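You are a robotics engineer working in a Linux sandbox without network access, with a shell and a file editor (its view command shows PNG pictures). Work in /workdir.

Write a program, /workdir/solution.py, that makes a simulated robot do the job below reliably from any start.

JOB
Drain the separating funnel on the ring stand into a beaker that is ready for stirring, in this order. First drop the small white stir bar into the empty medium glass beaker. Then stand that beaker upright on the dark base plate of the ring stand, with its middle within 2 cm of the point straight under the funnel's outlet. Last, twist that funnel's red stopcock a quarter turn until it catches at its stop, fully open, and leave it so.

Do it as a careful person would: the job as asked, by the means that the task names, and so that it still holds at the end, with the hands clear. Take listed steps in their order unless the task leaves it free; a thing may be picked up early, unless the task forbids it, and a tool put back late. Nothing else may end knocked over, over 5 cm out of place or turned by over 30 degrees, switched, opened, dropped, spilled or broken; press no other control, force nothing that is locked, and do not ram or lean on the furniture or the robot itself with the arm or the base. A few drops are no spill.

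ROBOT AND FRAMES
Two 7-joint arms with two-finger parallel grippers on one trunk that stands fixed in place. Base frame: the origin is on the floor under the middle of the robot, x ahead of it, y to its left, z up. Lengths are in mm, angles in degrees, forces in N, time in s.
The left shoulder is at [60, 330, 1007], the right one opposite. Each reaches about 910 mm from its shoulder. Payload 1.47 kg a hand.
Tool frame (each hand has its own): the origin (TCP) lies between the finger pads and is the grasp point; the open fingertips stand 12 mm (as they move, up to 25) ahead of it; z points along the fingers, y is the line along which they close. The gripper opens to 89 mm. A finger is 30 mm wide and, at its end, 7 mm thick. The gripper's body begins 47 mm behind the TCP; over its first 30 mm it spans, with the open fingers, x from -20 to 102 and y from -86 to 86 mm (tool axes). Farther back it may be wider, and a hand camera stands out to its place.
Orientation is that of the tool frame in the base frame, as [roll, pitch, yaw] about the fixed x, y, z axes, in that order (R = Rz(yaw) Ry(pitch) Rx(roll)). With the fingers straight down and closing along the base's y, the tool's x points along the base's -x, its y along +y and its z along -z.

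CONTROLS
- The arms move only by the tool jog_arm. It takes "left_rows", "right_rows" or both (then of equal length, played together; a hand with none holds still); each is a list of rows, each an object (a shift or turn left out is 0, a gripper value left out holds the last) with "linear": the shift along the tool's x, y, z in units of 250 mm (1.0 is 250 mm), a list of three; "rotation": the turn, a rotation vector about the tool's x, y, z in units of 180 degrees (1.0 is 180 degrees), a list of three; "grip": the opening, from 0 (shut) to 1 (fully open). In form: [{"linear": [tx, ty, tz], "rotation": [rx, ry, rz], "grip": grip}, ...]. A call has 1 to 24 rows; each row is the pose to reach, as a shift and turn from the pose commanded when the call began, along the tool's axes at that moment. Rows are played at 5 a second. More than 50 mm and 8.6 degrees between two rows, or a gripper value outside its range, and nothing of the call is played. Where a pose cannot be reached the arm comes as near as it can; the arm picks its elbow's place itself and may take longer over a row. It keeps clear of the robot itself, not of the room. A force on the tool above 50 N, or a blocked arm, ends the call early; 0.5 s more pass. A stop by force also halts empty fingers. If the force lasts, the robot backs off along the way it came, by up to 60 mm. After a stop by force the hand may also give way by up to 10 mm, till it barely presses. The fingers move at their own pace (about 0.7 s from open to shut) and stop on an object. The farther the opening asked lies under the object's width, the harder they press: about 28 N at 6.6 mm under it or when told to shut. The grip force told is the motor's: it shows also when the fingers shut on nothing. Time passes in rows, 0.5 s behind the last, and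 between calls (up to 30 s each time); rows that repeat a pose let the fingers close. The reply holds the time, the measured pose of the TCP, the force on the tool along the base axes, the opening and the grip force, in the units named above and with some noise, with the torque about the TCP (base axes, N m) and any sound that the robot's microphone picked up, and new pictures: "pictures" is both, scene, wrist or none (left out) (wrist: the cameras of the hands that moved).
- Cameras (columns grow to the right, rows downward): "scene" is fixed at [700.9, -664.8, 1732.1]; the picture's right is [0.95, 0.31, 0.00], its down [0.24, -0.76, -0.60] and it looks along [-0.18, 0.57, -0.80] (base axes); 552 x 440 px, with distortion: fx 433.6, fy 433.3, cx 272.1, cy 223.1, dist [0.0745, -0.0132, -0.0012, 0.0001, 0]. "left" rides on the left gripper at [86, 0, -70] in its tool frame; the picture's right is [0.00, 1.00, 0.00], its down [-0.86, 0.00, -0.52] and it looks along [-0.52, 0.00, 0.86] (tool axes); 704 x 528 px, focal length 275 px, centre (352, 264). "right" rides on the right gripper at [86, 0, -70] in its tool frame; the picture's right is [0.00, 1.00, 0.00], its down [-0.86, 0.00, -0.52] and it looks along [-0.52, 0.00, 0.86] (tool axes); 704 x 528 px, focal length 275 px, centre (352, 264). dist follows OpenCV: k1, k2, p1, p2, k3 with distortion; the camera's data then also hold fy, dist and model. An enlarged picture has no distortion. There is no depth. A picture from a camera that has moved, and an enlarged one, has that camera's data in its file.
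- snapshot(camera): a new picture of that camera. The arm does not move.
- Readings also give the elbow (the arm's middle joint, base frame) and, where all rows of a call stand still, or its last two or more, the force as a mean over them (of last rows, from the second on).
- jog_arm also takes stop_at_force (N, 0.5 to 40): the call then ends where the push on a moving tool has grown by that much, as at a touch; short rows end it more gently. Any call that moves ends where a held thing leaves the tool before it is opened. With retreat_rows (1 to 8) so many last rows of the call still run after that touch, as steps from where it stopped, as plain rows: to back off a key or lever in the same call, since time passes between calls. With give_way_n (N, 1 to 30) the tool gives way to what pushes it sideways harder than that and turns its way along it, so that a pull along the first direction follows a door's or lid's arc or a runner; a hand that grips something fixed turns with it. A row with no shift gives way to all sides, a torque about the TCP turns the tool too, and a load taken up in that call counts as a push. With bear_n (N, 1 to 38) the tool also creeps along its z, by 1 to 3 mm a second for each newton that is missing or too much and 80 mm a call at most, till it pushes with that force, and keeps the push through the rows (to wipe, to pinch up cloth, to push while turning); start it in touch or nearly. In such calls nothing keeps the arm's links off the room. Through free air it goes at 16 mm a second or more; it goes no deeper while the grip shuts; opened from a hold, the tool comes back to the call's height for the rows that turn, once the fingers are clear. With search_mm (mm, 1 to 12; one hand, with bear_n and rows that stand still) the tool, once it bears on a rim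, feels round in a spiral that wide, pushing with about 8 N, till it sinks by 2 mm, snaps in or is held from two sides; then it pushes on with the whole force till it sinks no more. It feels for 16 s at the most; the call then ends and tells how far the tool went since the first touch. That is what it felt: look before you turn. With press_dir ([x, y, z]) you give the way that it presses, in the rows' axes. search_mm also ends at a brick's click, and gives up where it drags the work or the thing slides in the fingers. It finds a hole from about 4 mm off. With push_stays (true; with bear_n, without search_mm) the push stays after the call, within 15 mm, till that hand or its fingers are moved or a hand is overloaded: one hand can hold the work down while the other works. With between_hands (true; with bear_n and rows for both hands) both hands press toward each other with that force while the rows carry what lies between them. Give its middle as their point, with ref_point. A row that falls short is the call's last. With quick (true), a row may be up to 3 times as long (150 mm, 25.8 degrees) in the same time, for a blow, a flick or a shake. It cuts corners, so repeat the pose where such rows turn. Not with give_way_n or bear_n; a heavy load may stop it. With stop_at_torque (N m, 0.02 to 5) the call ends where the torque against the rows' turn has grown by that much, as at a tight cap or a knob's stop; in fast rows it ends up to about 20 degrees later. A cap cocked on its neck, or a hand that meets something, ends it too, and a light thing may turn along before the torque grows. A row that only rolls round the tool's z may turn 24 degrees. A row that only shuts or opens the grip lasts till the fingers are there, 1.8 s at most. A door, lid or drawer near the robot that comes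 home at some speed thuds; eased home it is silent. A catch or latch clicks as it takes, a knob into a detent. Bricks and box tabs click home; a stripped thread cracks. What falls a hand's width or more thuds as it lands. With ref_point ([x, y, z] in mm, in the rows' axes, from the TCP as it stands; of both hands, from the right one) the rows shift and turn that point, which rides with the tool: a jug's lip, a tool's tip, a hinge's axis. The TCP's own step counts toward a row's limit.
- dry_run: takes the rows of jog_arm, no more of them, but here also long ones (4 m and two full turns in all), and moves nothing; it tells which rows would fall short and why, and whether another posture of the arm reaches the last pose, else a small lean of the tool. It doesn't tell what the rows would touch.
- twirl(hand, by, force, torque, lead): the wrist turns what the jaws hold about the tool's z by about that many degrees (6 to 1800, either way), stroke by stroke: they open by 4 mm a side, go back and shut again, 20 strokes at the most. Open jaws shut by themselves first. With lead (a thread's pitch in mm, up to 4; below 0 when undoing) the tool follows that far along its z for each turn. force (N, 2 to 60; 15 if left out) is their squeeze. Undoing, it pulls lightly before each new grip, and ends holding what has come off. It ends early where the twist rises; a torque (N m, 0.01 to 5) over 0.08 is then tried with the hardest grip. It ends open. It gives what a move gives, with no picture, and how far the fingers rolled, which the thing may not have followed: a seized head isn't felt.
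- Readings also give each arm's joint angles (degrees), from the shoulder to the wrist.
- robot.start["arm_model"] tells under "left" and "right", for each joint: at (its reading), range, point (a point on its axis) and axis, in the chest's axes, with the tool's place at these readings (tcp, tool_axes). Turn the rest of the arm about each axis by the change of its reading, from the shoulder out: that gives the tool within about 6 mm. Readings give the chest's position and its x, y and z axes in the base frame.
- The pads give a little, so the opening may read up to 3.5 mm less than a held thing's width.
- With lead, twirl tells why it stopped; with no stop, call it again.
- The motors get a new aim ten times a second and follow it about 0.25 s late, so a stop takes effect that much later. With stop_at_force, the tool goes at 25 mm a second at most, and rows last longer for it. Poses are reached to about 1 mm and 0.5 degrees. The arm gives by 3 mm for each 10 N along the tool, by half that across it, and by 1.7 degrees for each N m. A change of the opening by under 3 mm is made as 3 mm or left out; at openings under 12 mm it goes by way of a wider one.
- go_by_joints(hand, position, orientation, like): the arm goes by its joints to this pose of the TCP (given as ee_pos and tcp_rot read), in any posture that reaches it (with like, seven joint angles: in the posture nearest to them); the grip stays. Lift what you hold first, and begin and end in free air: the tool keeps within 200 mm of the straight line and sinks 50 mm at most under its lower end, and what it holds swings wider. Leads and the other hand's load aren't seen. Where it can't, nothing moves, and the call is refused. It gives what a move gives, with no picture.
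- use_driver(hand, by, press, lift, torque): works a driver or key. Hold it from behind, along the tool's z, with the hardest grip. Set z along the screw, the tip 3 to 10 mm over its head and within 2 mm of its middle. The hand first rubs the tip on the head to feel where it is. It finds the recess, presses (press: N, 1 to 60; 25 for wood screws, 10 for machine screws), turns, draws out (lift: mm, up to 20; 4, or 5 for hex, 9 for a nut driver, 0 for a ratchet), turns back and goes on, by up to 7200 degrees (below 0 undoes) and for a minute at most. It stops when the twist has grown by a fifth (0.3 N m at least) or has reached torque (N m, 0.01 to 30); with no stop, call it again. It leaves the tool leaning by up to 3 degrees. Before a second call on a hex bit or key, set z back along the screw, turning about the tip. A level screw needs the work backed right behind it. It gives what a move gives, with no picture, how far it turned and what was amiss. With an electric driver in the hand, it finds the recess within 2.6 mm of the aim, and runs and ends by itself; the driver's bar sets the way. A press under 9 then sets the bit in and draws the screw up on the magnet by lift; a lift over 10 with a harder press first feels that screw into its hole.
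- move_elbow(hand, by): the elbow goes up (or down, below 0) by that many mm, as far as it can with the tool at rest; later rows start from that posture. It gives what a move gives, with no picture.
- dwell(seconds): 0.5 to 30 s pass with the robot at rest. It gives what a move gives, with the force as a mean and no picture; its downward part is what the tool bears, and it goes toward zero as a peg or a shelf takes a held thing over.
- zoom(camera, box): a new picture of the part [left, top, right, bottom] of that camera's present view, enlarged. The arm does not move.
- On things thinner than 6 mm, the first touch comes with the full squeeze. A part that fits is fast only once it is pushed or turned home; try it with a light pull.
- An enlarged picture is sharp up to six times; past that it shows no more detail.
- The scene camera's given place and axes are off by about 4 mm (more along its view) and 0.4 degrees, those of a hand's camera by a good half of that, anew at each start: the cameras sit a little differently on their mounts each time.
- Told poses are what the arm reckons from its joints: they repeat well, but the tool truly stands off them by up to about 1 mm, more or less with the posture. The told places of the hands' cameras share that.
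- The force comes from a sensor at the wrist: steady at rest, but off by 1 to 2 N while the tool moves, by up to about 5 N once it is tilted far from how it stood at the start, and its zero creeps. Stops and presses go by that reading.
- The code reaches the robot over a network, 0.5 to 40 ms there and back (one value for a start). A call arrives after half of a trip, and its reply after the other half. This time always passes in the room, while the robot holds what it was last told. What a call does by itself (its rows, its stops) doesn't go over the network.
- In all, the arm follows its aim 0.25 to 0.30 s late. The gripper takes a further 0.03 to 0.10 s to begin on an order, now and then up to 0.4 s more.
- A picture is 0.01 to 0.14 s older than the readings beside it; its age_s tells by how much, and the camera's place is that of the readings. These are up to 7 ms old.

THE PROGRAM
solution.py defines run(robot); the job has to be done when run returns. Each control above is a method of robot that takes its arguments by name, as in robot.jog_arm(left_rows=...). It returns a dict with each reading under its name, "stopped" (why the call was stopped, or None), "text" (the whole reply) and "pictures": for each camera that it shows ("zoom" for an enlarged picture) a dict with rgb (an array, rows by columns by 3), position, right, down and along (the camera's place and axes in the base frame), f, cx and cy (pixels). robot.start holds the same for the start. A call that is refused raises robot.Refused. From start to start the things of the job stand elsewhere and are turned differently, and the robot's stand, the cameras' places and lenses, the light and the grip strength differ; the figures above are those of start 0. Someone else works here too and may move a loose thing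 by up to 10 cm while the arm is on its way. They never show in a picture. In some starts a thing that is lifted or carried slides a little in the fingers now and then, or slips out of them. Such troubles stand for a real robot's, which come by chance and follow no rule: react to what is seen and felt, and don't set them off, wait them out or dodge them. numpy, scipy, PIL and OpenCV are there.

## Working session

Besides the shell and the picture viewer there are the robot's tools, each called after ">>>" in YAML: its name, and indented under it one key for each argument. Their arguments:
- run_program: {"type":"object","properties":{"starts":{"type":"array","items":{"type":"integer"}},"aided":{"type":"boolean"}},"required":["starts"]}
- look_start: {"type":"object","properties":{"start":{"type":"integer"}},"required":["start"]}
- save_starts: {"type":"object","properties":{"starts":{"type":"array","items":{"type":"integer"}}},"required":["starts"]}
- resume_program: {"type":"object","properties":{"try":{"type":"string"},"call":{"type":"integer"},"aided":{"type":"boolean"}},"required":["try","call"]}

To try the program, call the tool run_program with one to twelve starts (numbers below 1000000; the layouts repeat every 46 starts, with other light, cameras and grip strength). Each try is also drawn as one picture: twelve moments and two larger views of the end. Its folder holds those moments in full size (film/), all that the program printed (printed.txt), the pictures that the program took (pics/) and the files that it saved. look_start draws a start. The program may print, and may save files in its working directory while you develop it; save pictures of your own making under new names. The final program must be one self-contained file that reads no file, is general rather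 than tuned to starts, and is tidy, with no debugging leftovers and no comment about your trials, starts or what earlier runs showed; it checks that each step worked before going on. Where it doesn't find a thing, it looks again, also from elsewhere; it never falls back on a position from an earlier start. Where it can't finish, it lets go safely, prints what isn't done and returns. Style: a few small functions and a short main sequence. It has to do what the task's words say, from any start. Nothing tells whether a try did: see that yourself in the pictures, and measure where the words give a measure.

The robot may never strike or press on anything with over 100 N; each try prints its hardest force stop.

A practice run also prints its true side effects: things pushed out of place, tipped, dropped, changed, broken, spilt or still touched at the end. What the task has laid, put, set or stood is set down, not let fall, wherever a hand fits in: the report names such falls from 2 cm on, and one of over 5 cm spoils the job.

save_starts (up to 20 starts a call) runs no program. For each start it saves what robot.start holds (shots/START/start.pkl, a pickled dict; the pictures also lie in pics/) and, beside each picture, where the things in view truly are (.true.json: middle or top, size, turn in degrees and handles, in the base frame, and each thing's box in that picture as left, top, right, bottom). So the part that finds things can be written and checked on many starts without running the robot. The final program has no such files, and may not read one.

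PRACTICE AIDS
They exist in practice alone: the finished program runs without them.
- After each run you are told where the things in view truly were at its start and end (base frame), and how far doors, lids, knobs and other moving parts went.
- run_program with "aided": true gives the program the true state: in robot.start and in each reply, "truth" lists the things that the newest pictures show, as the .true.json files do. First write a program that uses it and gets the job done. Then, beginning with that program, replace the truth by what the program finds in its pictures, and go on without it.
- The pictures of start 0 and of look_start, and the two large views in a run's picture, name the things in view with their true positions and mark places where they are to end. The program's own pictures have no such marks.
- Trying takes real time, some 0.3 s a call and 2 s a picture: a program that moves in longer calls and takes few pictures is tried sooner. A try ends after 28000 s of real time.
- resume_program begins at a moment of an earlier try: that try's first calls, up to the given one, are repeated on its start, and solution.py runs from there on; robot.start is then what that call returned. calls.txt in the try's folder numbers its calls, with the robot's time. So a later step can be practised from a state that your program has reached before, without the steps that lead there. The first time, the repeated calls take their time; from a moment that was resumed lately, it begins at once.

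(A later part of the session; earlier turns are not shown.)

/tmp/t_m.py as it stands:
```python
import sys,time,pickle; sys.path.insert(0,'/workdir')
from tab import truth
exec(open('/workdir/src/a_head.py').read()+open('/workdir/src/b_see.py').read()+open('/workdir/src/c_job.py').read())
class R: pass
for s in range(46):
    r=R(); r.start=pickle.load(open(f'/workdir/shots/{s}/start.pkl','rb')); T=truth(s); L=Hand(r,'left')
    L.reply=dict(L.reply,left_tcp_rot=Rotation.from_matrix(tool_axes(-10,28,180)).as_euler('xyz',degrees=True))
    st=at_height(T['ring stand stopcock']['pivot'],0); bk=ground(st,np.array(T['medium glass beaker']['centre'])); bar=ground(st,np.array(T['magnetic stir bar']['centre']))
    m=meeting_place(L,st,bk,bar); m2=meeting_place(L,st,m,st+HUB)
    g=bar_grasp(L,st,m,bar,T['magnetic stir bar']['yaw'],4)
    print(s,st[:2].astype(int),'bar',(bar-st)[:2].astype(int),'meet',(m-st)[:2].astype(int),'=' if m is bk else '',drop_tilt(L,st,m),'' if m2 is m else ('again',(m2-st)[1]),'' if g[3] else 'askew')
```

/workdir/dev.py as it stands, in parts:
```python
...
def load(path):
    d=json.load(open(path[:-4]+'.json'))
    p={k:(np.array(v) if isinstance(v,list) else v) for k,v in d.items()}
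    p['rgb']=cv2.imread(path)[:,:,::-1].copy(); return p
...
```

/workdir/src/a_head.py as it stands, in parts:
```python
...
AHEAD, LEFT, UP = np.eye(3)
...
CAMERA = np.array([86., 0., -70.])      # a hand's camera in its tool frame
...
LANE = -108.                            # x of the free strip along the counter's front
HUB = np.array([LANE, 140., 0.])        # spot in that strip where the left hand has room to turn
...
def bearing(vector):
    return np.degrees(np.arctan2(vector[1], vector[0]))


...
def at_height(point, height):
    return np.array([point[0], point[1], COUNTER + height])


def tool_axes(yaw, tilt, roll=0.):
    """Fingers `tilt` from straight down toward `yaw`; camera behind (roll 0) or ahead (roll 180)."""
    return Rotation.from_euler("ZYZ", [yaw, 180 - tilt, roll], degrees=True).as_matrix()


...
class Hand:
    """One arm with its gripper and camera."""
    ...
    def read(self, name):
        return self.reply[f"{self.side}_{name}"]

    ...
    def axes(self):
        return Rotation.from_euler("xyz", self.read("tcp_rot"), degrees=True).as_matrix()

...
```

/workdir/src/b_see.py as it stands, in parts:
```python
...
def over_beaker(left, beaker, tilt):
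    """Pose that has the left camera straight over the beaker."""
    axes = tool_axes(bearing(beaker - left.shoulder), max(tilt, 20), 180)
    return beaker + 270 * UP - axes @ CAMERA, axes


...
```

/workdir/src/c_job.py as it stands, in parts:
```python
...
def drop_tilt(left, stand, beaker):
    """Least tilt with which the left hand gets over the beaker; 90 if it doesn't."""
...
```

>>> run_program:
  starts: [34,90,48,50,54,63,68,73,75,82,85,87]
  aided: true

```text
start 34: the program ran to its end; ended at 226 s after 167 calls; force stops 0; side effects: none; picture: runs/014_start34/film.png
truly, at the start (base frame, mm): magnetic stir bar middle [556.0, 199.0, 904.0], turned -67.0 degrees; medium glass beaker middle [599.0, -203.0, 947.0], turned 13.0 degrees; ring stand base top [690.0, 20.0, 912.0], turned -90.0 degrees; ring stand stopcock middle [684.0, 20.0, 1084.0], turned to 0.0 degrees (shut 0.0, open 90.0); separating funnel middle [690.0, 20.0, 1161.0], turned 0.0 degrees
truly, at the end (base frame, mm): magnetic stir bar middle [705.0, 15.0, 920.0], turned 25.0 degrees; medium glass beaker middle [691.0, 18.0, 959.0], turned 29.0 degrees; ring stand base top [690.0, 20.0, 912.0], turned -90.0 degrees; ring stand stopcock middle [684.0, 20.0, 1085.0], turned to 90.0 degrees (shut 0.0, open 90.0); separating funnel middle [690.0, 20.0, 1163.0], turned 0.0 degrees; ring stand middle [720.0, 20.0, 1150.0], turned -90.0 degrees; glass cloth middle [702.0, 348.0, 901.0], its own corners [[571.0, 465.0, 903.0], [583.0, 226.0, 901.0], [825.0, 236.0, 902.0], [813.0, 475.0, 901.0]], 100% lying open; dispenser head middle [739.0, -280.0, 1022.0], turned -90.0 degrees; dispenser piston middle [780.0, -280.0, 1166.0], slid to -0.0 (shut 0.0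, open 30.0); dye bottle middle [780.0, -280.0, 992.0], turned -90.0 degrees
truly, parts that move: ring stand stopcock turns from 0 (shut) to 90 (open) degrees: 0 at the start, 0 to 90 on the way, 90 at the end; dispenser piston slides from 0 (shut) to 30 (open) mm: -0 at the start, -0 to -0 on the way, -0 at the end

start 90: the program ran to its end; ended at 236 s after 179 calls; force stops 0; side effects: none; picture: runs/014_start90/film.png
truly, at the start (base frame, mm): magnetic stir bar middle [554.0, 171.0, 904.0], turned -121.0 degrees; medium glass beaker middle [585.0, -288.0, 947.0], turned -27.0 degrees; ring stand base top [690.0, 20.0, 912.0], turned -90.0 degrees; ring stand stopcock middle [684.0, 20.0, 1084.0], turned to 0.0 degrees (shut 0.0, open 90.0); separating funnel middle [690.0, 20.0, 1161.0], turned 0.0 degrees
truly, at the end (base frame, mm): magnetic stir bar middle [691.0, 19.0, 920.0], turned 147.0 degrees; medium glass beaker middle [687.0, 19.0, 959.0], turned -1.0 degrees; ring stand base top [690.0, 20.0, 912.0], turned -90.0 degrees; ring stand stopcock middle [684.0, 20.0, 1085.0], turned to 90.0 degrees (shut 0.0, open 90.0); separating funnel middle [690.0, 20.0, 1163.0], turned 0.0 degrees; ring stand middle [720.0, 20.0, 1150.0], turned -90.0 degrees; glass cloth middle [702.0, 348.0, 901.0], its own corners [[571.0, 465.0, 903.0], [583.0, 226.0, 901.0], [825.0, 236.0, 902.0], [813.0, 475.0, 901.0]], 100% lying open; dispenser head middle [739.0, -280.0, 1022.0], turned -90.0 degrees; dispenser piston middle [780.0, -280.0, 1166.0], slid to -0.0 (shut 0.0, open 30.0); dye bottle middle [780.0, -280.0, 992.0], turned -90.0 degrees
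truly, parts that move: ring stand stopcock turns from 0 (shut) to 90 (open) degrees: 0 at the start, 0 to 90 on the way, 90 at the end; dispenser piston slides from 0 (shut) to 30 (open) mm: -0 at the start, -0 to -0 on the way, -0 at the end

start 48: the program ran to its end; ended at 156 s after 115 calls; force stops 0; side effects: none; picture: runs/014_start48/film.png
truly, at the start (base frame, mm): magnetic stir bar middle [584.0, 207.0, 904.0], turned 94.0 degrees; medium glass beaker middle [612.0, -214.0, 947.0], turned 145.0 degrees; ring stand base top [690.0, 20.0, 912.0], turned -90.0 degrees; ring stand stopcock middle [684.0, 20.0, 1084.0], turned to 0.0 degrees (shut 0.0, open 90.0); separating funnel middle [690.0, 20.0, 1161.0], turned 0.0 degrees; dispenser piston middle [780.0, -280.0, 1166.0], slid to -0.0 (shut 0.0, open 30.0)
truly, at the end (base frame, mm): magnetic stir bar middle [703.0, 13.0, 920.0], turned -165.0 degrees; medium glass beaker middle [689.0, 20.0, 959.0], turned 163.0 degrees; ring stand base top [690.0, 20.0, 912.0], turned -90.0 degrees; ring stand stopcock middle [684.0, 20.0, 1085.0], turned to 90.0 degrees (shut 0.0, open 90.0); separating funnel middle [690.0, 20.0, 1163.0], turned 0.0 degrees; ring stand middle [720.0, 20.0, 1150.0], turned -90.0 degrees; glass cloth middle [702.0, 348.0, 901.0], its own corners [[571.0, 465.0, 903.0], [583.0, 226.0, 901.0], [825.0, 236.0, 902.0], [813.0, 475.0, 901.0]], 100% lying open; dispenser head middle [740.0, -280.0, 1022.0], turned -90.0 degrees; dispenser piston middle [780.0, -280.0, 1166.0], slid to -0.0 (shut 0.0, open 30.0); dye bottle middle [780.0, -280.0, 992.0], turned -90.0 degrees
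truly, parts that move: ring stand stopcock turns from 0 (shut) to 90 (open) degrees: 0 at the start, 0 to 90 on the way, 90 at the end; dispenser piston slides from 0 (shut) to 30 (open) mm: -0 at the start, -0 to -0 on the way, -0 at the end

start 50: the program ran to its end; ended at 186 s after 144 calls; force stops 0; side effects: none; picture: runs/014_start50/film.png
truly, at the start (base frame, mm): magnetic stir bar middle [809.0, 175.0, 904.0], turned 129.0 degrees; medium glass beaker middle [708.0, -120.0, 947.0], turned 117.0 degrees; ring stand base top [740.0, 70.0, 912.0], turned -90.0 degrees; ring stand stopcock middle [734.0, 70.0, 1084.0], turned to 0.0 degrees (shut 0.0, open 90.0); separating funnel middle [740.0, 70.0, 1161.0], turned 0.0 degrees
truly, at the end (base frame, mm): magnetic stir bar middle [747.0, 67.0, 920.0], turned 169.0 degrees; medium glass beaker middle [741.0, 71.0, 959.0], turned 120.0 degrees; ring stand base top [740.0, 70.0, 912.0], turned -90.0 degrees; ring stand stopcock middle [734.0, 70.0, 1085.0], turned to 90.0 degrees (shut 0.0, open 90.0); separating funnel middle [740.0, 70.0, 1163.0], turned 0.0 degrees; ring stand middle [770.0, 70.0, 1150.0], turned -90.0 degrees; glass cloth middle [752.0, 398.0, 901.0], its own corners [[621.0, 515.0, 903.0], [633.0, 276.0, 901.0], [875.0, 286.0, 902.0], [863.0, 525.0, 901.0]], 100% lying open; dispenser head middle [790.0, -230.0, 1022.0], turned -90.0 degrees; dispenser piston middle [830.0, -230.0, 1166.0], slid to -0.0 (shut 0.0, open 30.0); dye bottle middle [830.0, -230.0, 992.0], turned -90.0 degrees
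truly, parts that move: ring stand stopcock turns from 0 (shut) to 90 (open) degrees: 0 at the start, 0 to 90 on the way, 90 at the end; dispenser piston slides from 0 (shut) to 30 (open) mm: -0 at the start, -0 to -0 on the way, -0 at the end

start 54: the program ran to its end; ended at 202 s after 150 calls; force stops 0; side effects: none; picture: runs/014_start54/film.png
truly, at the start (base frame, mm): magnetic stir bar middle [651.0, 365.0, 904.0], turned -76.0 degrees; medium glass beaker middle [680.0, -184.0, 947.0], turned -126.0 degrees; ring stand base top [790.0, 20.0, 912.0], turned -90.0 degrees; ring stand stopcock middle [784.0, 20.0, 1084.0], turned to 0.0 degrees (shut 0.0, open 90.0)
truly, at the end (base frame, mm): magnetic stir bar middle [802.0, 12.0, 920.0], turned -31.0 degrees; medium glass beaker middle [789.0, 17.0, 959.0], turned -117.0 degrees; ring stand base top [790.0, 20.0, 912.0], turned -90.0 degrees; ring stand stopcock middle [784.0, 20.0, 1085.0], turned to 90.0 degrees (shut 0.0, open 90.0); separating funnel middle [790.0, 20.0, 1163.0], turned 0.0 degrees; ring stand middle [820.0, 20.0, 1150.0], turned -90.0 degrees; glass cloth middle [802.0, 348.0, 901.0], its own corners [[671.0, 465.0, 903.0], [683.0, 226.0, 901.0], [925.0, 236.0, 902.0], [913.0, 475.0, 901.0]], 100% lying open; dispenser head middle [839.0, -280.0, 1022.0], turned -90.0 degrees; dispenser piston middle [880.0, -280.0, 1166.0], slid to -0.0 (shut 0.0, open 30.0); dye bottle middle [880.0, -280.0, 992.0], turned -90.0 degrees
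truly, parts that move: ring stand stopcock turns from 0 (shut) to 90 (open) degrees: 0 at the start, 0 to 90 on the way, 90 at the end; dispenser piston slides from 0 (shut) to 30 (open) mm: -0 at the start, -0 to -0 on the way, -0 at the end

start 63: the program ran to its end; ended at 245 s after 182 calls; force stops 0; side effects: none; picture: runs/014_start63/film.png
truly, at the start (base frame, mm): magnetic stir bar middle [897.0, 213.0, 904.0], turned -59.0 degrees; medium glass beaker middle [836.0, -73.0, 947.0], turned -49.0 degrees; ring stand base top [790.0, 70.0, 912.0], turned -90.0 degrees; ring stand stopcock middle [784.0, 70.0, 1084.0], turned to 0.0 degrees (shut 0.0, open 90.0)
truly, at the end (base frame, mm): magnetic stir bar middle [801.0, 68.0, 920.0], turned -28.0 degrees; medium glass beaker middle [792.0, 71.0, 959.0], turned -43.0 degrees; ring stand base top [790.0, 70.0, 912.0], turned -90.0 degrees; ring stand stopcock middle [784.0, 70.0, 1085.0], turned to 90.0 degrees (shut 0.0, open 90.0); separating funnel middle [790.0, 70.0, 1163.0], turned 0.0 degrees; ring stand middle [820.0, 70.0, 1150.0], turned -90.0 degrees; glass cloth middle [802.0, 398.0, 901.0], its own corners [[671.0, 515.0, 903.0], [683.0, 276.0, 901.0], [925.0, 286.0, 902.0], [913.0, 525.0, 901.0]], 100% lying open; dispenser head middle [840.0, -230.0, 1022.0], turned -90.0 degrees; dispenser piston middle [880.0, -230.0, 1166.0], slid to -0.0 (shut 0.0, open 30.0); dye bottle middle [880.0, -230.0, 992.0], turned -90.0 degrees
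truly, parts that move: ring stand stopcock turns from 0 (shut) to 90 (open) degrees: 0 at the start, 0 to 90 on the way, 90 at the end; dispenser piston slides from 0 (shut) to 30 (open) mm: -0 at the start, -0 to -0 on the way, -0 at the end

start 68: the program ran to its end; ended at 264 s after 223 calls; force stops 0; side effects: none; picture: runs/014_start68/film.png
truly, at the start (base frame, mm): magnetic stir bar middle [661.0, 344.0, 904.0], turned -98.0 degrees; medium glass beaker middle [692.0, -277.0, 947.0], turned 51.0 degrees; ring stand base top [790.0, 20.0, 912.0], turned -90.0 degrees; ring stand stopcock middle [784.0, 20.0, 1084.0], turned to 0.0 degrees (shut 0.0, open 90.0)
truly, at the end (base frame, mm): magnetic stir bar middle [789.0, 22.0, 920.0], turned 152.0 degrees; medium glass beaker middle [790.0, 20.0, 959.0], turned 73.0 degrees; ring stand base top [790.0, 20.0, 912.0], turned -90.0 degrees; ring stand stopcock middle [784.0, 20.0, 1084.0], turned to 0.0 degrees (shut 0.0, open 90.0); separating funnel middle [790.0, 20.0, 1162.0], turned 0.0 degrees; ring stand middle [820.0, 20.0, 1150.0], turned -90.0 degrees; glass cloth middle [802.0, 348.0, 901.0], its own corners [[671.0, 465.0, 903.0], [683.0, 226.0, 901.0], [925.0, 236.0, 902.0], [913.0, 475.0, 901.0]], 100% lying open; dispenser piston middle [880.0, -280.0, 1166.0], slid to -0.0 (shut 0.0, open 30.0); dispenser head middle [839.0, -280.0, 1022.0], turned -90.0 degrees
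truly, parts that move: ring stand stopcock turns from 0 (shut) to 90 (open) degrees: 0 at the start, 0 to 0 on the way, 0 at the end; dispenser piston slides from 0 (shut) to 30 (open) mm: -0 at the start, -0 to -0 on the way, -0 at the end
Not done (the stopcock could not be turned to its stop): the stopcock is not open.

start 73: the program ran to its end; ended at 236 s after 172 calls; force stops 0; side effects: none; picture: runs/014_start73/film.png
truly, at the start (base frame, mm): magnetic stir bar middle [809.0, 133.0, 904.0], turned 87.0 degrees; medium glass beaker middle [771.0, -136.0, 947.0], turned -112.0 degrees; ring stand base top [740.0, 20.0, 912.0], turned -90.0 degrees; ring stand stopcock middle [734.0, 20.0, 1084.0], turned to 0.0 degrees (shut 0.0, open 90.0)
truly, at the end (base frame, mm): magnetic stir bar middle [745.0, 20.0, 920.0], turned 147.0 degrees; medium glass beaker middle [741.0, 22.0, 959.0], turned -100.0 degrees; ring stand base top [740.0, 20.0, 912.0], turned -90.0 degrees; ring stand stopcock middle [734.0, 20.0, 1085.0], turned to 90.0 degrees (shut 0.0, open 90.0); separating funnel middle [740.0, 20.0, 1163.0], turned 0.0 degrees; ring stand middle [770.0, 20.0, 1150.0], turned -90.0 degrees; glass cloth middle [752.0, 348.0, 901.0], its own corners [[621.0, 465.0, 903.0], [633.0, 226.0, 901.0], [875.0, 236.0, 902.0], [863.0, 475.0, 901.0]], 100% lying open; dispenser head middle [790.0, -280.0, 1022.0], turned -90.0 degrees; dispenser piston middle [830.0, -280.0, 1166.0], slid to -0.0 (shut 0.0, open 30.0); dye bottle middle [830.0, -280.0, 992.0], turned -90.0 degrees
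truly, parts that move: ring stand stopcock turns from 0 (shut) to 90 (open) degrees: 0 at the start, 0 to 90 on the way, 90 at the end; dispenser piston slides from 0 (shut) to 30 (open) mm: -0 at the start, -0 to -0 on the way, -0 at the end

start 75: the program ran to its end; ended at 154 s after 114 calls; force stops 0; side effects: none; picture: runs/014_start75/film.png
truly, at the start (base frame, mm): magnetic stir bar middle [607.0, 389.0, 904.0], turned -31.0 degrees; medium glass beaker middle [627.0, -128.0, 947.0], turned 10.0 degrees; ring stand base top [740.0, 70.0, 912.0], turned -90.0 degrees; ring stand stopcock middle [734.0, 70.0, 1084.0], turned to 0.0 degrees (shut 0.0, open 90.0); separating funnel middle [740.0, 70.0, 1161.0], turned 0.0 degrees
truly, at the end (base frame, mm): magnetic stir bar middle [749.0, 69.0, 920.0], turned -1.0 degrees; medium glass beaker middle [740.0, 70.0, 959.0], turned 21.0 degrees; ring stand base top [740.0, 70.0, 912.0], turned -90.0 degrees; ring stand stopcock middle [734.0, 70.0, 1085.0], turned to 90.0 degrees (shut 0.0, open 90.0); separating funnel middle [740.0, 70.0, 1163.0], turned 0.0 degrees; ring stand middle [770.0, 70.0, 1150.0], turned -90.0 degrees; glass cloth middle [752.0, 398.0, 901.0], its own corners [[621.0, 515.0, 903.0], [633.0, 276.0, 901.0], [875.0, 286.0, 902.0], [863.0, 525.0, 901.0]], 100% lying open; dispenser head middle [790.0, -230.0, 1022.0], turned -90.0 degrees; dispenser piston middle [830.0, -230.0, 1166.0], slid to -0.0 (shut 0.0, open 30.0); dye bottle middle [830.0, -230.0, 992.0], turned -90.0 degrees
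truly, parts that move: ring stand stopcock turns from 0 (shut) to 90 (open) degrees: 0 at the start, 0 to 90 on the way, 90 at the end; dispenser piston slides from 0 (shut) to 30 (open) mm: -0 at the start, -0 to -0 on the way, -0 at the end

start 82: the program ran to its end; ended at 233 s after 172 calls; force stops 0; side effects: none; picture: runs/014_start82/film.png
truly, at the start (base frame, mm): magnetic stir bar middle [656.0, -7.0, 904.0], turned 38.0 degrees; medium glass beaker middle [739.0, -144.0, 947.0], turned 24.0 degrees; ring stand base top [790.0, 20.0, 912.0], turned -90.0 degrees; ring stand stopcock middle [784.0, 20.0, 1084.0], turned to 0.0 degrees (shut 0.0, open 90.0)
truly, at the end (base frame, mm): magnetic stir bar middle [784.0, 30.0, 920.0], turned 146.0 degrees; medium glass beaker middle [789.0, 19.0, 959.0], turned 31.0 degrees; ring stand base top [790.0, 20.0, 912.0], turned -90.0 degrees; ring stand stopcock middle [784.0, 20.0, 1085.0], turned to 90.0 degrees (shut 0.0, open 90.0); separating funnel middle [790.0, 20.0, 1163.0], turned 0.0 degrees; ring stand middle [820.0, 20.0, 1150.0], turned -90.0 degrees; glass cloth middle [802.0, 348.0, 901.0], its own corners [[671.0, 465.0, 903.0], [683.0, 226.0, 901.0], [925.0, 236.0, 902.0], [913.0, 475.0, 901.0]], 100% lying open; dispenser head middle [839.0, -280.0, 1022.0], turned -90.0 degrees; dispenser piston middle [880.0, -280.0, 1166.0], slid to -0.0 (shut 0.0, open 30.0); dye bottle middle [880.0, -280.0, 992.0], turned -90.0 degrees
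truly, parts that move: ring stand stopcock turns from 0 (shut) to 90 (open) degrees: 0 at the start, 0 to 90 on the way, 90 at the end; dispenser piston slides from 0 (shut) to 30 (open) mm: -0 at the start, -0 to -0 on the way, -0 at the end

start 85: the program ran to its end; ended at 313 s after 229 calls; force stops 0; side effects: none; picture: runs/014_start85/film.png
truly, at the start (base frame, mm): magnetic stir bar middle [670.0, 87.0, 904.0], turned -16.0 degrees; medium glass beaker middle [752.0, -85.0, 947.0], turned 101.0 degrees; ring stand base top [790.0, 70.0, 912.0], turned -90.0 degrees; ring stand stopcock middle [784.0, 70.0, 1084.0], turned to 0.0 degrees (shut 0.0, open 90.0)
truly, at the end (base frame, mm): magnetic stir bar middle [790.0, 77.0, 920.0], turned -106.0 degrees; medium glass beaker middle [793.0, 70.0, 959.0], turned 114.0 degrees; ring stand base top [790.0, 70.0, 912.0], turned -90.0 degrees; ring stand stopcock middle [784.0, 70.0, 1085.0], turned to 90.0 degrees (shut 0.0, open 90.0); separating funnel middle [790.0, 70.0, 1163.0], turned 0.0 degrees; ring stand middle [820.0, 70.0, 1150.0], turned -90.0 degrees; glass cloth middle [802.0, 398.0, 901.0], its own corners [[671.0, 515.0, 903.0], [683.0, 276.0, 901.0], [925.0, 286.0, 902.0], [913.0, 525.0, 901.0]], 100% lying open; dispenser head middle [840.0, -230.0, 1022.0], turned -90.0 degrees; dispenser piston middle [880.0, -230.0, 1166.0], slid to -0.0 (shut 0.0, open 30.0); dye bottle middle [880.0, -230.0, 992.0], turned -90.0 degrees
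truly, parts that move: ring stand stopcock turns from 0 (shut) to 90 (open) degrees: 0 at the start, 0 to 90 on the way, 90 at the end; dispenser piston slides from 0 (shut) to 30 (open) mm: -0 at the start, -0 to -0 on the way, -0 at the end

start 87: the program ran to its end; ended at 241 s after 172 calls; force stops 0; side effects: none; picture: runs/014_start87/film.png
truly, at the start (base frame, mm): magnetic stir bar middle [844.0, 199.0, 904.0], turned 144.0 degrees; medium glass beaker middle [629.0, -249.0, 947.0], turned 159.0 degrees; ring stand base top [740.0, 20.0, 912.0], turned -90.0 degrees; ring stand stopcock middle [734.0, 20.0, 1084.0], turned to 0.0 degrees (shut 0.0, open 90.0); separating funnel middle [740.0, 20.0, 1161.0], turned 0.0 degrees
truly, at the end (base frame, mm): magnetic stir bar middle [743.0, 9.0, 920.0], turned 154.0 degrees; medium glass beaker middle [740.0, 20.0, 959.0], turned 179.0 degrees; ring stand base top [740.0, 20.0, 912.0], turned -90.0 degrees; ring stand stopcock middle [734.0, 20.0, 1085.0], turned to 90.0 degrees (shut 0.0, open 90.0); separating funnel middle [740.0, 20.0, 1163.0], turned 0.0 degrees; ring stand middle [770.0, 20.0, 1150.0], turned -90.0 degrees; glass cloth middle [752.0, 348.0, 901.0], its own corners [[621.0, 465.0, 903.0], [633.0, 226.0, 901.0], [875.0, 236.0, 902.0], [863.0, 475.0, 901.0]], 100% lying open; dispenser head middle [789.0, -280.0, 1022.0], turned -90.0 degrees; dispenser piston middle [830.0, -280.0, 1166.0], slid to -0.0 (shut 0.0, open 30.0); dye bottle middle [830.0, -280.0, 992.0], turned -90.0 degrees
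truly, parts that move: ring stand stopcock turns from 0 (shut) to 90 (open) degrees: 0 at the start, 0 to 90 on the way, 90 at the end; dispenser piston slides from 0 (shut) to 30 (open) mm: -0 at the start, -0 to -0 on the way, -0 at the end
```

```bash
cd /workdir; grep -n "TRI" runs/014_start68/log.txt | cut -c1-120; awk '/^TRI/{n++} n>=2' runs/014_start68/log.txt | head -24 | sed -E 's/stopped in row [0-9]+ \((left|right) hand\): //' | cut -c1-200; grep -h "^TWIST\|SPOT" runs/014*/log.txt | sort | uniq -c | cut -c1-30 | tr '\n' ';'
```

```text
10:TRI [770.2, 21.3, 1083.8] err [0.2, 1.3, -0.2] mount [0.1, -0.5, -0.4] [0.03 0.07 0.04]
124:TRI [771.5, 19.8, 1084.0] err [1.5, -0.2, 0.0] mount [0.0, -0.0, -0.0] [ 0. -0.  0.]
TRI [771.5, 19.8, 1084.0] err [1.5, -0.2, 0.0] mount [0.0, -0.0, -0.0] [ 0. -0.  0.]
BEAKER right [790.8, 19.5, 912.0] err [0.8, -0.5] [0.67, 0.76] true [790.0, 20.0, 959.0] 0
HANDLE ([1.5, -0.3, 0.1], 0.0)
  #161 t=216.0 r p=[662.5, 23.2, 1233.3] q=[37, 58, -11, -4, -11, 94, -149] F=[-0.6, -0.5, 0.3] w=22.4/0.0  ['right hand out of reach, approached as far as the arm can: row 1 (row 1: joint 4 at its en
  #163 t=218.0 r p=[663.9, 24.6, 1233.1] q=[38, 57, -11, -2, -11, 93, -148] F=[-0.2, -0.6, 0.7] w=22.4/0.0  ['right hand out of reach, approached as far as the arm can: row 2 (row 2: joint 4 at its en
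  #164 t=218.9 r p=[666.1, 25.6, 1231.7] q=[37, 57, -11, -3, -11, 92, -148] F=[-0.2, -0.3, 0.1] w=22.4/0.0  ['right hand out of reach, approached as far as the arm can: row 2 (row 2: joint 4 at its en
  #165 t=219.9 r p=[667.0, 25.0, 1231.9] q=[37, 58, -11, -4, -11, 92, -148] F=[-0.2, -0.3, 0.5] w=22.4/0.1  ['right hand out of reach, approached as far as the arm can: row 2 (row 2: joint 4 at its en
  #166 t=221.0 r p=[669.2, 25.8, 1231.5] q=[37, 58, -11, -3, -11, 92, -147] F=[0.1, -0.3, 0.2] w=22.4/0.1  ['right hand out of reach, approached as far as the arm can: row 2 (row 2: joint 4 at its end
  #167 t=221.8 r p=[669.0, 26.1, 1231.6] q=[37, 57, -11, -3, -11, 92, -147] F=[-0.5, -0.1, 0.2] w=22.4/0.1  
  #168 t=222.7 r p=[665.0, 27.4, 1232.5] q=[37, 58, -11, -4, -11, 92, -147] F=[-0.2, -0.3, 0.4] w=22.4/0.1  ['right hand out of reach, approached as far as the arm can: row 2 (row 2: joint 4 at its en
TWIST_HANDLE False
HANDLE ([1.5, -0.7, 0.1], 0.0)
  #172 t=224.6 r p=[666.0, 27.5, 1232.6] q=[37, 57, -11, -3, -11, 92, -146] F=[-0.4, -0.2, 0.2] w=22.4/0.0  ['right hand out of reach, approached as far as the arm can: row 1 (row 1: joint 4 at its en
  #174 t=226.5 r p=[668.3, 28.1, 1231.8] q=[37, 58, -11, -3, -11, 92, -145] F=[-0.4, -0.2, 0.5] w=22.4/0.1  ['right hand out of reach, approached as far as the arm can: row 2 (row 2: joint 4 at its en
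  #175 t=227.5 r p=[669.1, 28.4, 1231.1] q=[37, 58, -11, -3, -11, 92, -145] F=[-0.4, -0.4, 0.4] w=22.4/0.1  ['right hand out of reach, approached as far as the arm can: row 2 (row 2: joint 4 at its en
  #176 t=228.4 r p=[670.6, 29.8, 1231.2] q=[37, 58, -11, -3, -11, 91, -144] F=[-0.2, -0.7, 0.5] w=22.4/0.0  ['right hand out of reach, approached as far as the arm can: row 2 (row 2: joint 4 at its en
  #177 t=229.3 r p=[672.6, 30.0, 1230.4] q=[37, 58, -11, -4, -11, 91, -143] F=[-0.3, -0.5, 0.5] w=22.4/0.0  ['right hand out of reach, approached as far as the arm can: row 2 (row 2: joint 4 at its en
  #178 t=230.1 r p=[672.7, 30.1, 1230.2] q=[37, 59, -11, -4, -11, 91, -143] F=[-0.3, -0.5, 0.3] w=22.4/0.1  
  #179 t=231.0 r p=[669.0, 31.1, 1231.0] q=[37, 58, -11, -3, -11, 91, -143] F=[0.0, -0.2, 0.3] w=22.4/0.0  ['right hand out of reach, approached as far as the arm can: row 2 (row 2: joint 4 at its end
TWIST_HANDLE False
HANDLE ([1.5, -0.7, 0.2], -0.5)
  #183 t=232.9 r p=[669.6, 31.2, 1231.5] q=[37, 58, -11, -4, -11, 91, -142] F=[-0.2, 0.0, 0.6] w=22.4/0.0  ['right hand out of reach, approached as far as the arm can: row 1 (row 1: joint 4 at its end
  #185 t=234.8 r p=[671.9, 31.8, 1230.9] q=[37, 58, -10, -3, -10, 90, -142] F=[0.0, -0.5, 0.3] w=22.4/0.0  ['right hand out of reach, approached as far as the arm can: row 2 (row 2: joint 4 at its end
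  #186 t=235.8 r p=[673.2, 32.7, 1229.9] q=[37, 59, -10, -4, -10, 90, -142] F=[0.0, -0.2, 0.8] w=22.4/0.1  ['right hand out of reach, approached as far as the arm can: row 2 (row 2: joint 4 at its end
      1 SPOT True 0.47 [623.0,;      1 SPOT True 0.58 [617.0,;      1 SPOT True 0.61 [683.0,;      1 SPOT True 0.62 [636.0,;      1 SPOT True 0.68 [585.0,;      1 SPOT True 0.68 [635.0,;      1 SPOT True 0.68 [682.0,;      1 SPOT True 0.73 [638.0,;      1 SPOT True 0.73 [691.0,;      1 SPOT True 0.74 [690.0,;      1 SPOT True 0.77 [636.0,;      1 SPOT True 0.8 [677.0, ;      6 TWIST_HANDLE False;     11 TWIST_HANDLE True;
```

```bash
cd /workdir && sed -n 108,124p runs/014_start68/log.txt | sed -E 's/stopped in row [0-9]+ \((left|right) hand\): //' | cut -c1-330; python3 - <<'EOF'
import glob,re,ast,collections,pickle
print([j['range'] if isinstance(j,dict) else j for j in [pickle.load(open('/workdir/shots/0/start.pkl','rb'))['arm_model']['right']]])
for r in sorted(glob.glob('/workdir/runs/01[34]*')):
    Q={'l':[],'r':[]}; short=0
    for l in open(r+'/log.txt'):
        m=re.match(r'  #(\d+) t=\S+ (\w) p=(\[.*?\]) q=(\[.*?\])',l)
        if m: Q[m[2]].append((ast.literal_eval(m[4]),int(m[1]))); short+='out of reach' in l or 'short' in l
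    f=lambda s,j:(min(q[0][j] for q in Q[s]),max(q[0][j] for q in Q[s]))
    print(r[14:],'short',short,'L j4',f('l',3),'j6',f('l',5),'j7',f('l',6),'R j4',f('r',3),'j5',f('r',4),'j6',f('r',5),'j7',f('r',6))
EOF
```

```text
  #131 t=182.9 r p=[674.6, -108.1, 971.2] q=[42, 17, -26, 112, -87, 10, -76] F=[-0.2, -0.2, 0.2] w=88.9/0.1  
  #132 t=184.6 r p=[674.6, -108.2, 971.3] q=[42, 17, -26, 112, -88, 10, -76] F=[0.3, -0.3, 0.6] w=67.1/20.0  
  #133 t=185.7 r p=[674.4, -108.2, 996.8] q=[42, 14, -24, 112, -80, 11, -85] F=[-0.4, -0.6, -1.0] w=67.1/19.1  
  #134 t=186.7 r p=[674.1, -106.8, 997.9] q=[42, 14, -24, 112, -80, 12, -85] F=[-0.1, -0.3, -0.9] w=67.1/20.0  
  #135 t=192.3 r p=[674.2, 19.1, 996.3] q=[43, 23, -16, 101, -71, 12, -93] F=[-0.1, -0.9, -0.6] w=67.1/19.7  
  #136 t=197.3 r p=[782.9, 19.8, 997.8] q=[31, 41, -6, 75, -52, 18, -114] F=[-0.3, -0.4, -1.0] w=67.1/19.8  
  #137 t=200.7 r p=[782.6, 20.3, 983.4] q=[31, 42, -7, 76, -54, 17, -111] F=[0.1, -0.5, 0.6] w=67.1/19.8 TOUCH 
  #138 t=201.7 r p=[782.6, 20.3, 983.3] q=[31, 42, -7, 76, -54, 17, -111] F=[0.0, -0.3, 0.3] w=88.9/0.1  
  #139 t=204.0 r p=[693.1, 11.8, 1102.9] q=[33, 18, -3, 93, -51, 26, -116] F=[-0.2, -0.2, 0.3] w=88.9/0.0  
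BEAKER right [789.8, 22.0, 912.0] err [-0.2, 2.0] [0.63, 0.72] true [790.0, 20.0, 959.0] 0
  #143 t=207.3 r p=[658.6, 21.2, 1245.3] q=[40, 43, -10, 21, -12, 87, -149] F=[-0.4, -1.2, 0.6] w=88.9/0.0  
HANDLE ([0.2, 0.5, 0.1], -0.7)
  #147 t=209.4 r p=[661.1, 22.2, 1234.0] q=[37, 57, -11, -4, -11, 94, -150] F=[-0.6, -0.4, 0.4] w=88.9/0.1  ['right hand out of reach, approached as far as the arm can: row 2 (row 2: joint 4 at its end (1 is at the shoulder); short by 23.0 mm and 8.0 degrees)']
HANDLE ([0.2, 0.2, 0.1], 0.0)
  #151 t=211.3 r p=[661.8, 23.8, 1234.1] q=[38, 57, -11, -2, -11, 93, -149] F=[-0.3, -0.2, 0.5] w=88.9/0.1  ['right hand out of reach, approached as far as the arm can: row 1 (row 1: joint 4 at its end (1 is at the shoulder); short by 6.0 mm and 3.0 degrees)']
HANDLE ([0.2, 0.3, 0.0], -0.9)
TRI [771.5, 19.8, 1084.0] err [1.5, -0.2, 0.0] mount [0.0, -0.0, -0.0] [ 0. -0.  0.]
[[[-175.0, 175.0], [-116.0, 118.0], [-175.0, 175.0], [-3.0, 181.0], [-175.0, 175.0], [-95.0, 178.0], [-175.0, 175.0]]]
013_start11 short 1 L j4 (41, 116) j6 (11, 90) j7 (-92, 10) R j4 (25, 136) j5 (-68, 62) j6 (-19, 97) j7 (-174, 15)
013_start28 short 0 L j4 (50, 127) j6 (34, 90) j7 (-48, 36) R j4 (59, 143) j5 (-122, 73) j6 (-30, 79) j7 (-176, 47)
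013_start31 short 0 L j4 (43, 124) j6 (38, 90) j7 (-80, 12) R j4 (57, 154) j5 (-121, 73) j6 (-29, 85) j7 (-176, 47)
013_start34 short 0 L j4 (47, 149) j6 (21, 90) j7 (-56, 64) R j4 (67, 139) j5 (-118, -17) j6 (56, 89) j7 (-139, 48)
013_start40 short 0 L j4 (49, 119) j6 (52, 90) j7 (-41, 25) R j4 (69, 140) j5 (-131, -5) j6 (8, 82) j7 (-157, 142)
013_start44 short 0 L j4 (55, 132) j6 (49, 90) j7 (-119, 34) R j4 (67, 147) j5 (-118, -17) j6 (30, 93) j7 (-138, 145)
013_start45 short 0 L j4 (48, 129) j6 (40, 90) j7 (-46, 50) R j4 (70, 140) j5 (-123, -18) j6 (5, 91) j7 (-165, 138)
013_start6 short 1 L j4 (39, 114) j6 (34, 90) j7 (-44, 9) R j4 (42, 128) j5 (-164, 0) j6 (21, 93) j7 (-151, 99)
014_start34 short 0 L j4 (47, 141) j6 (25, 90) j7 (-56, 46) R j4 (68, 142) j5 (-121, -18) j6 (4, 87) j7 (-139, 140)
014_start48 short 0 L j4 (45, 136) j6 (40, 90) j7 (-76, 14) R j4 (70, 141) j5 (-123, -19) j6 (5, 87) j7 (-138, 138)
014_start50 short 0 L j4 (46, 132) j6 (40, 90) j7 (-54, 6) R j4 (24, 139) j5 (-116, 52) j6 (-10, 89) j7 (-162, 44)
014_start54 short 1 L j4 (22, 127) j6 (16, 90) j7 (-68, 35) R j4 (24, 129) j5 (-129, 14) j6 (9, 86) j7 (-165, 136)
014_start63 short 2 L j4 (48, 124) j6 (24, 90) j7 (-77, 82) R j4 (21, 130) j5 (-121, 69) j6 (-7, 90) j7 (-167, 43)
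014_start68 short 39 L j4 (42, 122) j6 (40, 90) j7 (-80, 15) R j4 (-4, 130) j5 (-125, 7) j6 (10, 94) j7 (-161, 46)
014_start73 short 0 L j4 (51, 130) j6 (37, 90) j7 (-76, 27) R j4 (55, 136) j5 (-123, -4) j6 (4, 85) j7 (-153, 140)
014_start75 short 0 L j4 (49, 132) j6 (38, 90) j7 (-56, 8) R j4 (37, 135) j5 (-118, 1) j6 (8, 83) j7 (-151, 135)
014_start82 short 1 L j4 (20, 122) j6 (23, 94) j7 (-43, 74) R j4 (23, 137) j5 (-42, 55) j6 (-20, 91) j7 (-174, 22)
014_start85 short 2 L j4 (32, 124) j6 (21, 90) j7 (-51, 81) R j4 (20, 129) j5 (-116, 15) j6 (-6, 91) j7 (-161, 135)
014_start87 short 0 L j4 (51, 130) j6 (27, 90) j7 (-45, 14) R j4 (51, 139) j5 (-124, -13) j6 (6, 85) j7 (-145, 138)
014_start90 short 0 L j4 (55, 136) j6 (38, 90) j7 (-46, 26) R j4 (71, 147) j5 (-123, -11) j6 (7, 89) j7 (-175, 139)
```

```bash
cd /workdir && for s in 013_start11 013_start6 014_start54 014_start63 014_start82 014_start85; do grep -E "out of reach|short" runs/$s/log.txt | sed -E 's/F=.*\[.(left|right) hand//' | cut -c1-230; done; for s in 014_start54 014_start82; do grep -E " l p=.* q=\[-?[0-9]+, -?[0-9]+, -?[0-9]+, 2[0-9]," runs/$s/log.txt | cut -c1-100; done; grep -E " r p=.* q=\[-?[0-9]+, -?[0-9]+, -?[0-9]+, [23][0-9]," runs/014*/log.txt | cut -c15-120; cat kin.py | head -50
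```

```text
  #14 t=17.9 r p=[654.3, 24.4, 1242.2] q=[51, 43, -48, 27, 18, 85, -154]  out of reach, approached as far as the arm can: row 9 (row 9: the arm is stretched; short by 7.0 mm and 0.0 degrees)']
  #109 t=146.5 r p=[669.6, 15.5, 1204.4] q=[175, -47, -91, 60, -85, 86, -125]  out of reach, approached as far as the arm can: row 4 (row 4: joint 1 at its end (1 is at the shoulder); short by 23.0 mm and 3.0 degrees)']
  #88 t=118.0 l p=[681.6, -34.5, 999.0] q=[25, 60, 17, 22, -10, 89, -28]  out of reach, approached as far as the arm can: row 4 (row 4: the arm is stretched; short by 17.0 mm and 0.0 degrees)']
  #6 t=8.9 r p=[631.4, 48.7, 1244.7] q=[40, 42, 5, 21, -27, 90, -142]  out of reach, approached as far as the arm can: row 9 (row 9: the arm is stretched; short by 13.0 mm and 0.0 degrees)']
  #154 t=215.8 r p=[663.7, 68.1, 1222.7] q=[49, 46, -36, 25, 8, 79, -150]  out of reach, approached as far as the arm can: row 4 (row 4: the arm is stretched; short by 5.0 mm and 1.0 degrees)']
  #110 t=150.4 l p=[681.8, -7.1, 1030.2] q=[23, 58, 18, 20, -10, 94, -30]  out of reach, approached as far as the arm can: row 6 (row 6: the arm is stretched; short by 10.0 mm and 0.0 degrees)']
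  #6 t=8.9 r p=[632.6, 48.3, 1244.2] q=[43, 43, -6, 20, -18, 89, -144]  out of reach, approached as far as the arm can: row 9 (row 9: the arm is stretched; short by 15.0 mm and 0.0 degrees)']
  #201 t=284.0 r p=[665.0, 68.3, 1220.8] q=[43, 46, -10, 22, -14, 81, -145]  out of reach, approached as far as the arm can: row 4 (row 4: the arm is stretched; short by 6.0 mm and 1.0 degrees)']
  #88 t=118.0 l p=[681.6, -34.5, 999.0] q=[25, 60, 17, 22, -10, 89, -28] F=[0.2, -0.1, -0.3] w=8.0/2
  #110 t=150.4 l p=[681.8, -7.1, 1030.2] q=[23, 58, 18, 20, -10, 94, -30] F=[0.1, -0.8, 0.0] w=8.0/2
50/log.txt:  #6 t=8.6 r p=[613.7, 71.5, 1242.6] q=[44, 41, 0, 24, -24, 89, -141] F=[0.1, 0.4, -0.1] w=88.8
50/log.txt:  #116 t=157.6 r p=[608.4, 69.7, 1244.9] q=[59, 38, -41, 35, 6, 83, -148] F=[0.0, 0.2, 0.2] w=8
54/log.txt:  #7 t=8.8 r p=[657.5, 15.5, 1243.1] q=[37, 35, -1, 34, -20, 82, -146] F=[-0.2, -0.6, -0.3] w=8
54/log.txt:  #122 t=173.2 r p=[660.2, 20.2, 1243.9] q=[37, 41, 0, 24, -20, 86, -147] F=[-0.6, 0.2, -0.6] w
63/log.txt:  #6 t=8.9 r p=[631.4, 48.7, 1244.7] q=[40, 42, 5, 21, -27, 90, -142] F=[-0.3, -0.1, -0.6] w=88
63/log.txt:  #154 t=215.8 r p=[663.7, 68.1, 1222.7] q=[49, 46, -36, 25, 8, 79, -150] F=[-0.4, 0.0, 0.3] w=
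68/log.txt:  #6 t=8.8 r p=[657.9, 20.1, 1244.0] q=[37, 42, 1, 22, -22, 87, -146] F=[0.4, -0.1, 0.0] w=88.9
68/log.txt:  #143 t=207.3 r p=[658.6, 21.2, 1245.3] q=[40, 43, -10, 21, -12, 87, -149] F=[-0.4, -1.2, 0.6]
75/log.txt:  #86 t=124.4 r p=[607.8, 68.5, 1244.3] q=[47, 33, -7, 37, -19, 83, -140] F=[-0.2, -0.4, 0.6] w
82/log.txt:  #7 t=9.6 r p=[665.8, 16.5, 1241.6] q=[47, 43, -41, 25, 14, 84, -154] F=[0.0, -0.3, 0.0] w=88.
82/log.txt:  #144 t=203.6 r p=[659.6, 19.6, 1244.8] q=[46, 43, -36, 23, 9, 86, -154] F=[-0.4, -0.4, -0.2] 
85/log.txt:  #6 t=8.9 r p=[632.6, 48.3, 1244.2] q=[43, 43, -6, 20, -18, 89, -144] F=[1.2, -0.6, -1.1] w=88
85/log.txt:  #201 t=284.0 r p=[665.0, 68.3, 1220.8] q=[43, 46, -10, 22, -14, 81, -145] F=[1.0, -1.0, -1.0]
import pickle,numpy as np
from scipy.spatial.transform import Rotation as Rot
from scipy.optimize import least_squares
from lib0 import tool_axes
S=pickle.load(open('shots/0/start.pkl','rb'))
def fk(m,q,pts=False):
    R=np.eye(3);t=np.array([0,0,1007.]);P=[]
    for a,p,d in zip(m['axis'],m['point'],np.radians(np.subtract(q,m['at']))):
        P.append(R@p+t)
        J=Rot.from_rotvec(np.array(a)/np.linalg.norm(a)*d).as_matrix()
        t=t+R@(p-J@p);R=R@J
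    out=(R@m['tcp']+t,R@np.array(m['tool_axes']).T)
    return out+(np.array(P),) if pts else out
def ik(side,p,R,q0,w=(0,0,1,0,0,0,0)):
    m=S['arm_model'][side];lo,hi=np.array(m['range']).T
    def f(q):
        a,B=fk(m,q);return np.r_[a-p,Rot.from_matrix(B@R.T).as_rotvec()*300,0.003*(np.array(w)+.01)*(q-q0)]
    r=least_squares(f,np.clip(q0,lo+3,hi-3),bounds=(lo+2,hi-2));return r.x,np.linalg.norm(r.fun[:6])
if __name__=='__main__':
    np.set_printoptions(precision=0,suppress=True,linewidth=200)
    m=S['arm_model']['right']
    print(fk(m,[57.9,-2.8,-21.3,114.4,-86.8,34.9,-80.8]))
    print(fk(m,np.zeros(7),True))
    for name,tilt,roll in (('D',55,0),('H',75,180)):
      for p in [(585,-288),(655,-408),(836,-73),(790,70),(690,-30),(582,-142),(682,-42)]:
        rad=np.degrees(np.arctan2(p[1]+330,p[0]-60))
        for off in (-15,0):
          for q0 in ([rad,0,0,90,0,0,-160 if roll==0 else 0],[rad,0,0,90,-90,30,-90 if roll==0 else 90]):
            q,e=ik('right',np.array([*p,970.]),tool_axes(rad+off,tilt,roll),np.array(q0,float),w=(0,0,1,0,1,0,0))
            P=fk(m,q,True)[2]
            print(name,p,off,q,round(e,1),'elbow',P[3],'wrist',P[5])
```

```bash
cd /workdir && cat > /tmp/t_r.py <<'EOF'
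exec(open('/tmp/t_m.py').read().split('for s in range')[0])
from scipy.spatial.transform import Slerp
r=R(); r.start=pickle.load(open(f'/workdir/shots/37/start.pkl','rb')); L=Hand(r,'left'); Rr=Hand(r,'right')
def st(h,position,axes):
    t = position - 247 * axes[:, 2] - h.shoulder; a = t @ axes[:, 2]
    return np.hypot(a, np.linalg.norm(t - a * axes[:, 2]) - 76)
def path(h,*poses):
    o=[]
    for (p,A),(q,B) in zip(poses,poses[1:]):
        S=Slerp([0,1],Rotation.from_matrix([A,B])); o.append(round(max(st(h,p+(q-p)*t,S(t).as_matrix()) for t in np.linspace(0,1,9))))
    return o
print('limit',st(L,np.array([681.6,-34.5,999]),tool_axes(-60,10,180)),st(Rr,np.array([658.6,21.2,1245.3]),tool_axes(0,35)),'j4=34',st(Rr,np.array([657.5,15.5,1243.1]),tool_axes(0,35)))
for h in ([770,70,1084],[770,20,1084]):
  h=np.array(h,float)
  for off,tilt in (([-110,0,160],35),([-150,0,130],40),([-150,0,120],45),([-140,-40,120],40),([-170,0,140],35)):
    A=tool_axes(0,tilt); cam=off+A@CAMERA
    print(off,tilt,path(Rr,(h+[-77,-8,19],tool_axes(5,55)),(h+off,A),(h+[-110,0,0],tool_axes(0,90)),(h+[-110,0,0],tool_axes(0,90,90)),(h-[22,0,0],tool_axes(0,90,90))),'cam',cam.round(),round(np.degrees(np.arctan2(cam[2],-cam[0]))))
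for stand in ([790,20,900],[790,-30,900],[740,-30,900]):
  stand=np.array(stand,float)
  for y in (-130,-160,-204):
    b=stand+[LANE,y,0]; t=drop_tilt(L,stand,b)
    if t==90: continue
    A=tool_axes(bearing(b-L.shoulder),t,180); lane=stand[0]+LANE
    for S in (tool_axes(-60,10,180),tool_axes(-60,max(t,10),180),tool_axes(-55,t+5,180)):
      print(stand[:2],y,t,path(L,(at_height(stand+HUB,55),S),(at_height((lane,b[1]+170),55),S),(at_height((lane,b[1]+130),140),S),(b+113*UP-25*A[:,2],A),over_beaker(L,b,t)),end='')
    print()
EOF
python3 /tmp/t_r.py; grep " r p=" runs/013_start6/log.txt | sed -E 's/F=.*//' | awk '{print $1,$4,$5,$6,$7,$8,$9,$10,$11,$12,$13}' | sed -n '4,34p'
```

```text
limit 648.4858754933945 650.2075039619122 j4=34 645.4230449190071
[-110, 0, 160] 35 [675, 675, 484, 551] cam [-221.    0.  168.] 37
[-150, 0, 130] 40 [615, 615, 484, 551] cam [-261.    0.  128.] 26
[-150, 0, 120] 45 [592, 592, 484, 551] cam [-260.    0.  109.] 23
[-140, -40, 120] 40 [593, 593, 484, 551] cam [-251.  -40.  118.] 25
[-170, 0, 140] 35 [628, 628, 484, 551] cam [-281.    0.  148.] 28
[-110, 0, 160] 35 [650, 650, 452, 524] cam [-221.    0.  168.] 37
[-150, 0, 130] 40 [588, 588, 452, 524] cam [-261.    0.  128.] 26
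[-150, 0, 120] 45 [564, 564, 452, 524] cam [-260.    0.  109.] 23
[-140, -40, 120] 40 [568, 568, 452, 524] cam [-251.  -40.  118.] 25
[-170, 0, 140] 35 [601, 601, 452, 524] cam [-281.    0.  148.] 28
[790.  20.] -130 21 [597, 642, 642, 638][790.  20.] -130 21 [559, 601, 638, 638][790.  20.] -130 21 [537, 578, 638, 638]
[790.  20.] -160 27 [608, 654, 654, 626][790.  20.] -160 27 [549, 590, 626, 626][790.  20.] -160 27 [527, 566, 626, 626]
[790.  20.] -204 33 [626, 673, 673, 626][790.  20.] -204 33 [545, 586, 626, 626][790.  20.] -204 33 [524, 563, 626, 626]
[790. -30.] -130 27 [616, 662, 662, 638][790. -30.] -130 27 [556, 597, 638, 638][790. -30.] -130 27 [534, 574, 638, 638]
[790. -30.] -160 33 [628, 676, 676, 629][790. -30.] -160 33 [548, 588, 629, 629][790. -30.] -160 33 [526, 565, 629, 629]
[740. -30.] -130 21 [573, 622, 630, 630][740. -30.] -130 21 [532, 579, 630, 630][740. -30.] -130 21 [510, 555, 630, 630]
[740. -30.] -160 24 [586, 637, 637, 634][740. -30.] -160 24 [534, 581, 634, 634][740. -30.] -160 24 [512, 557, 634, 634]
[740. -30.] -204 30 [608, 659, 659, 635][740. -30.] -204 30 [533, 579, 635, 635][740. -30.] -204 30 [512, 556, 635, 635]
#15 p=[650.7, 13.1, 1084.6] q=[93, 29, -63, 108, -116, 33, 60]
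#19 p=[560.2, 13.7, 1084.8] q=[116, 11, -71, 124, -116, 51, 51]
#20 p=[556.7, -400.9, 1118.7] q=[75, -52, -54, 125, -73, 69, -120]
#21 p=[621.0, -242.5, 1119.5] q=[134, -37, -93, 77, -45, 93, -131]
#25 p=[559.6, -241.4, 1119.8] q=[114, -33, -76, 93, -40, 89, -127]
#26 p=[559.7, -400.9, 1120.3] q=[76, -52, -54, 124, -73, 69, -121]
#32 p=[674.2, -139.2, 1091.6] q=[127, -28, -92, 109, -88, 49, -97]
#36 p=[713.5, -139.8, 1043.5] q=[139, -36, -104, 104, -97, 48, -94]
#40 p=[766.4, -144.9, 971.1] q=[149, -48, -114, 96, -109, 47, -92]
#41 p=[766.5, -144.9, 970.7] q=[149, -48, -114, 96, -108, 48, -93]
#42 p=[766.1, -145.1, 996.8] q=[148, -47, -112, 95, -105, 48, -96]
#43 p=[673.7, -145.2, 996.2] q=[132, -33, -102, 116, -104, 43, -85]
#44 p=[674.9, -111.8, 996.6] q=[137, -35, -103, 113, -104, 44, -87]
#45 p=[673.0, -110.3, 997.2] q=[137, -35, -103, 113, -104, 45, -86]
#46 p=[673.5, -110.6, 972.4] q=[139, -37, -106, 114, -109, 45, -83]
#47 p=[673.6, -110.7, 972.4] q=[139, -37, -106, 114, -109, 45, -83]
#48 p=[583.4, -110.3, 1091.8] q=[105, -29, -65, 124, -87, 49, -94]
#52 p=[559.7, -109.5, 1092.5] q=[102, -32, -59, 128, -88, 53, -93]
#53 p=[560.2, -401.2, 1121.0] q=[78, -53, -54, 124, -74, 71, -121]
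#89 p=[584.6, -109.7, 1090.6] q=[106, -30, -66, 124, -88, 50, -95]
#93 p=[618.5, -109.7, 1043.4] q=[118, -25, -84, 122, -94, 42, -89]
#97 p=[674.0, -110.2, 971.8] q=[140, -36, -106, 114, -108, 44, -83]
#98 p=[674.1, -110.2, 970.9] q=[140, -36, -107, 114, -109, 44, -83]
#99 p=[674.1, -110.4, 997.3] q=[138, -34, -104, 113, -104, 44, -86]
#100 p=[675.2, -110.0, 996.9] q=[138, -35, -104, 113, -104, 44, -86]
#101 p=[676.1, 18.0, 996.7] q=[158, -44, -108, 101, -106, 49, -92]
#102 p=[783.9, 18.1, 995.5] q=[172, -59, -114, 73, -106, 50, -106]
#103 p=[784.2, 17.7, 981.3] q=[172, -60, -115, 74, -108, 50, -104]
#104 p=[784.2, 17.7, 981.2] q=[172, -60, -115, 74, -108, 50, -104]
#105 p=[694.4, 9.4, 1101.1] q=[158, -42, -102, 90, -95, 56, -105]
#109 p=[669.6, 15.5, 1204.4] q=[175, -47, -91, 60, -85, 86, -125]
```

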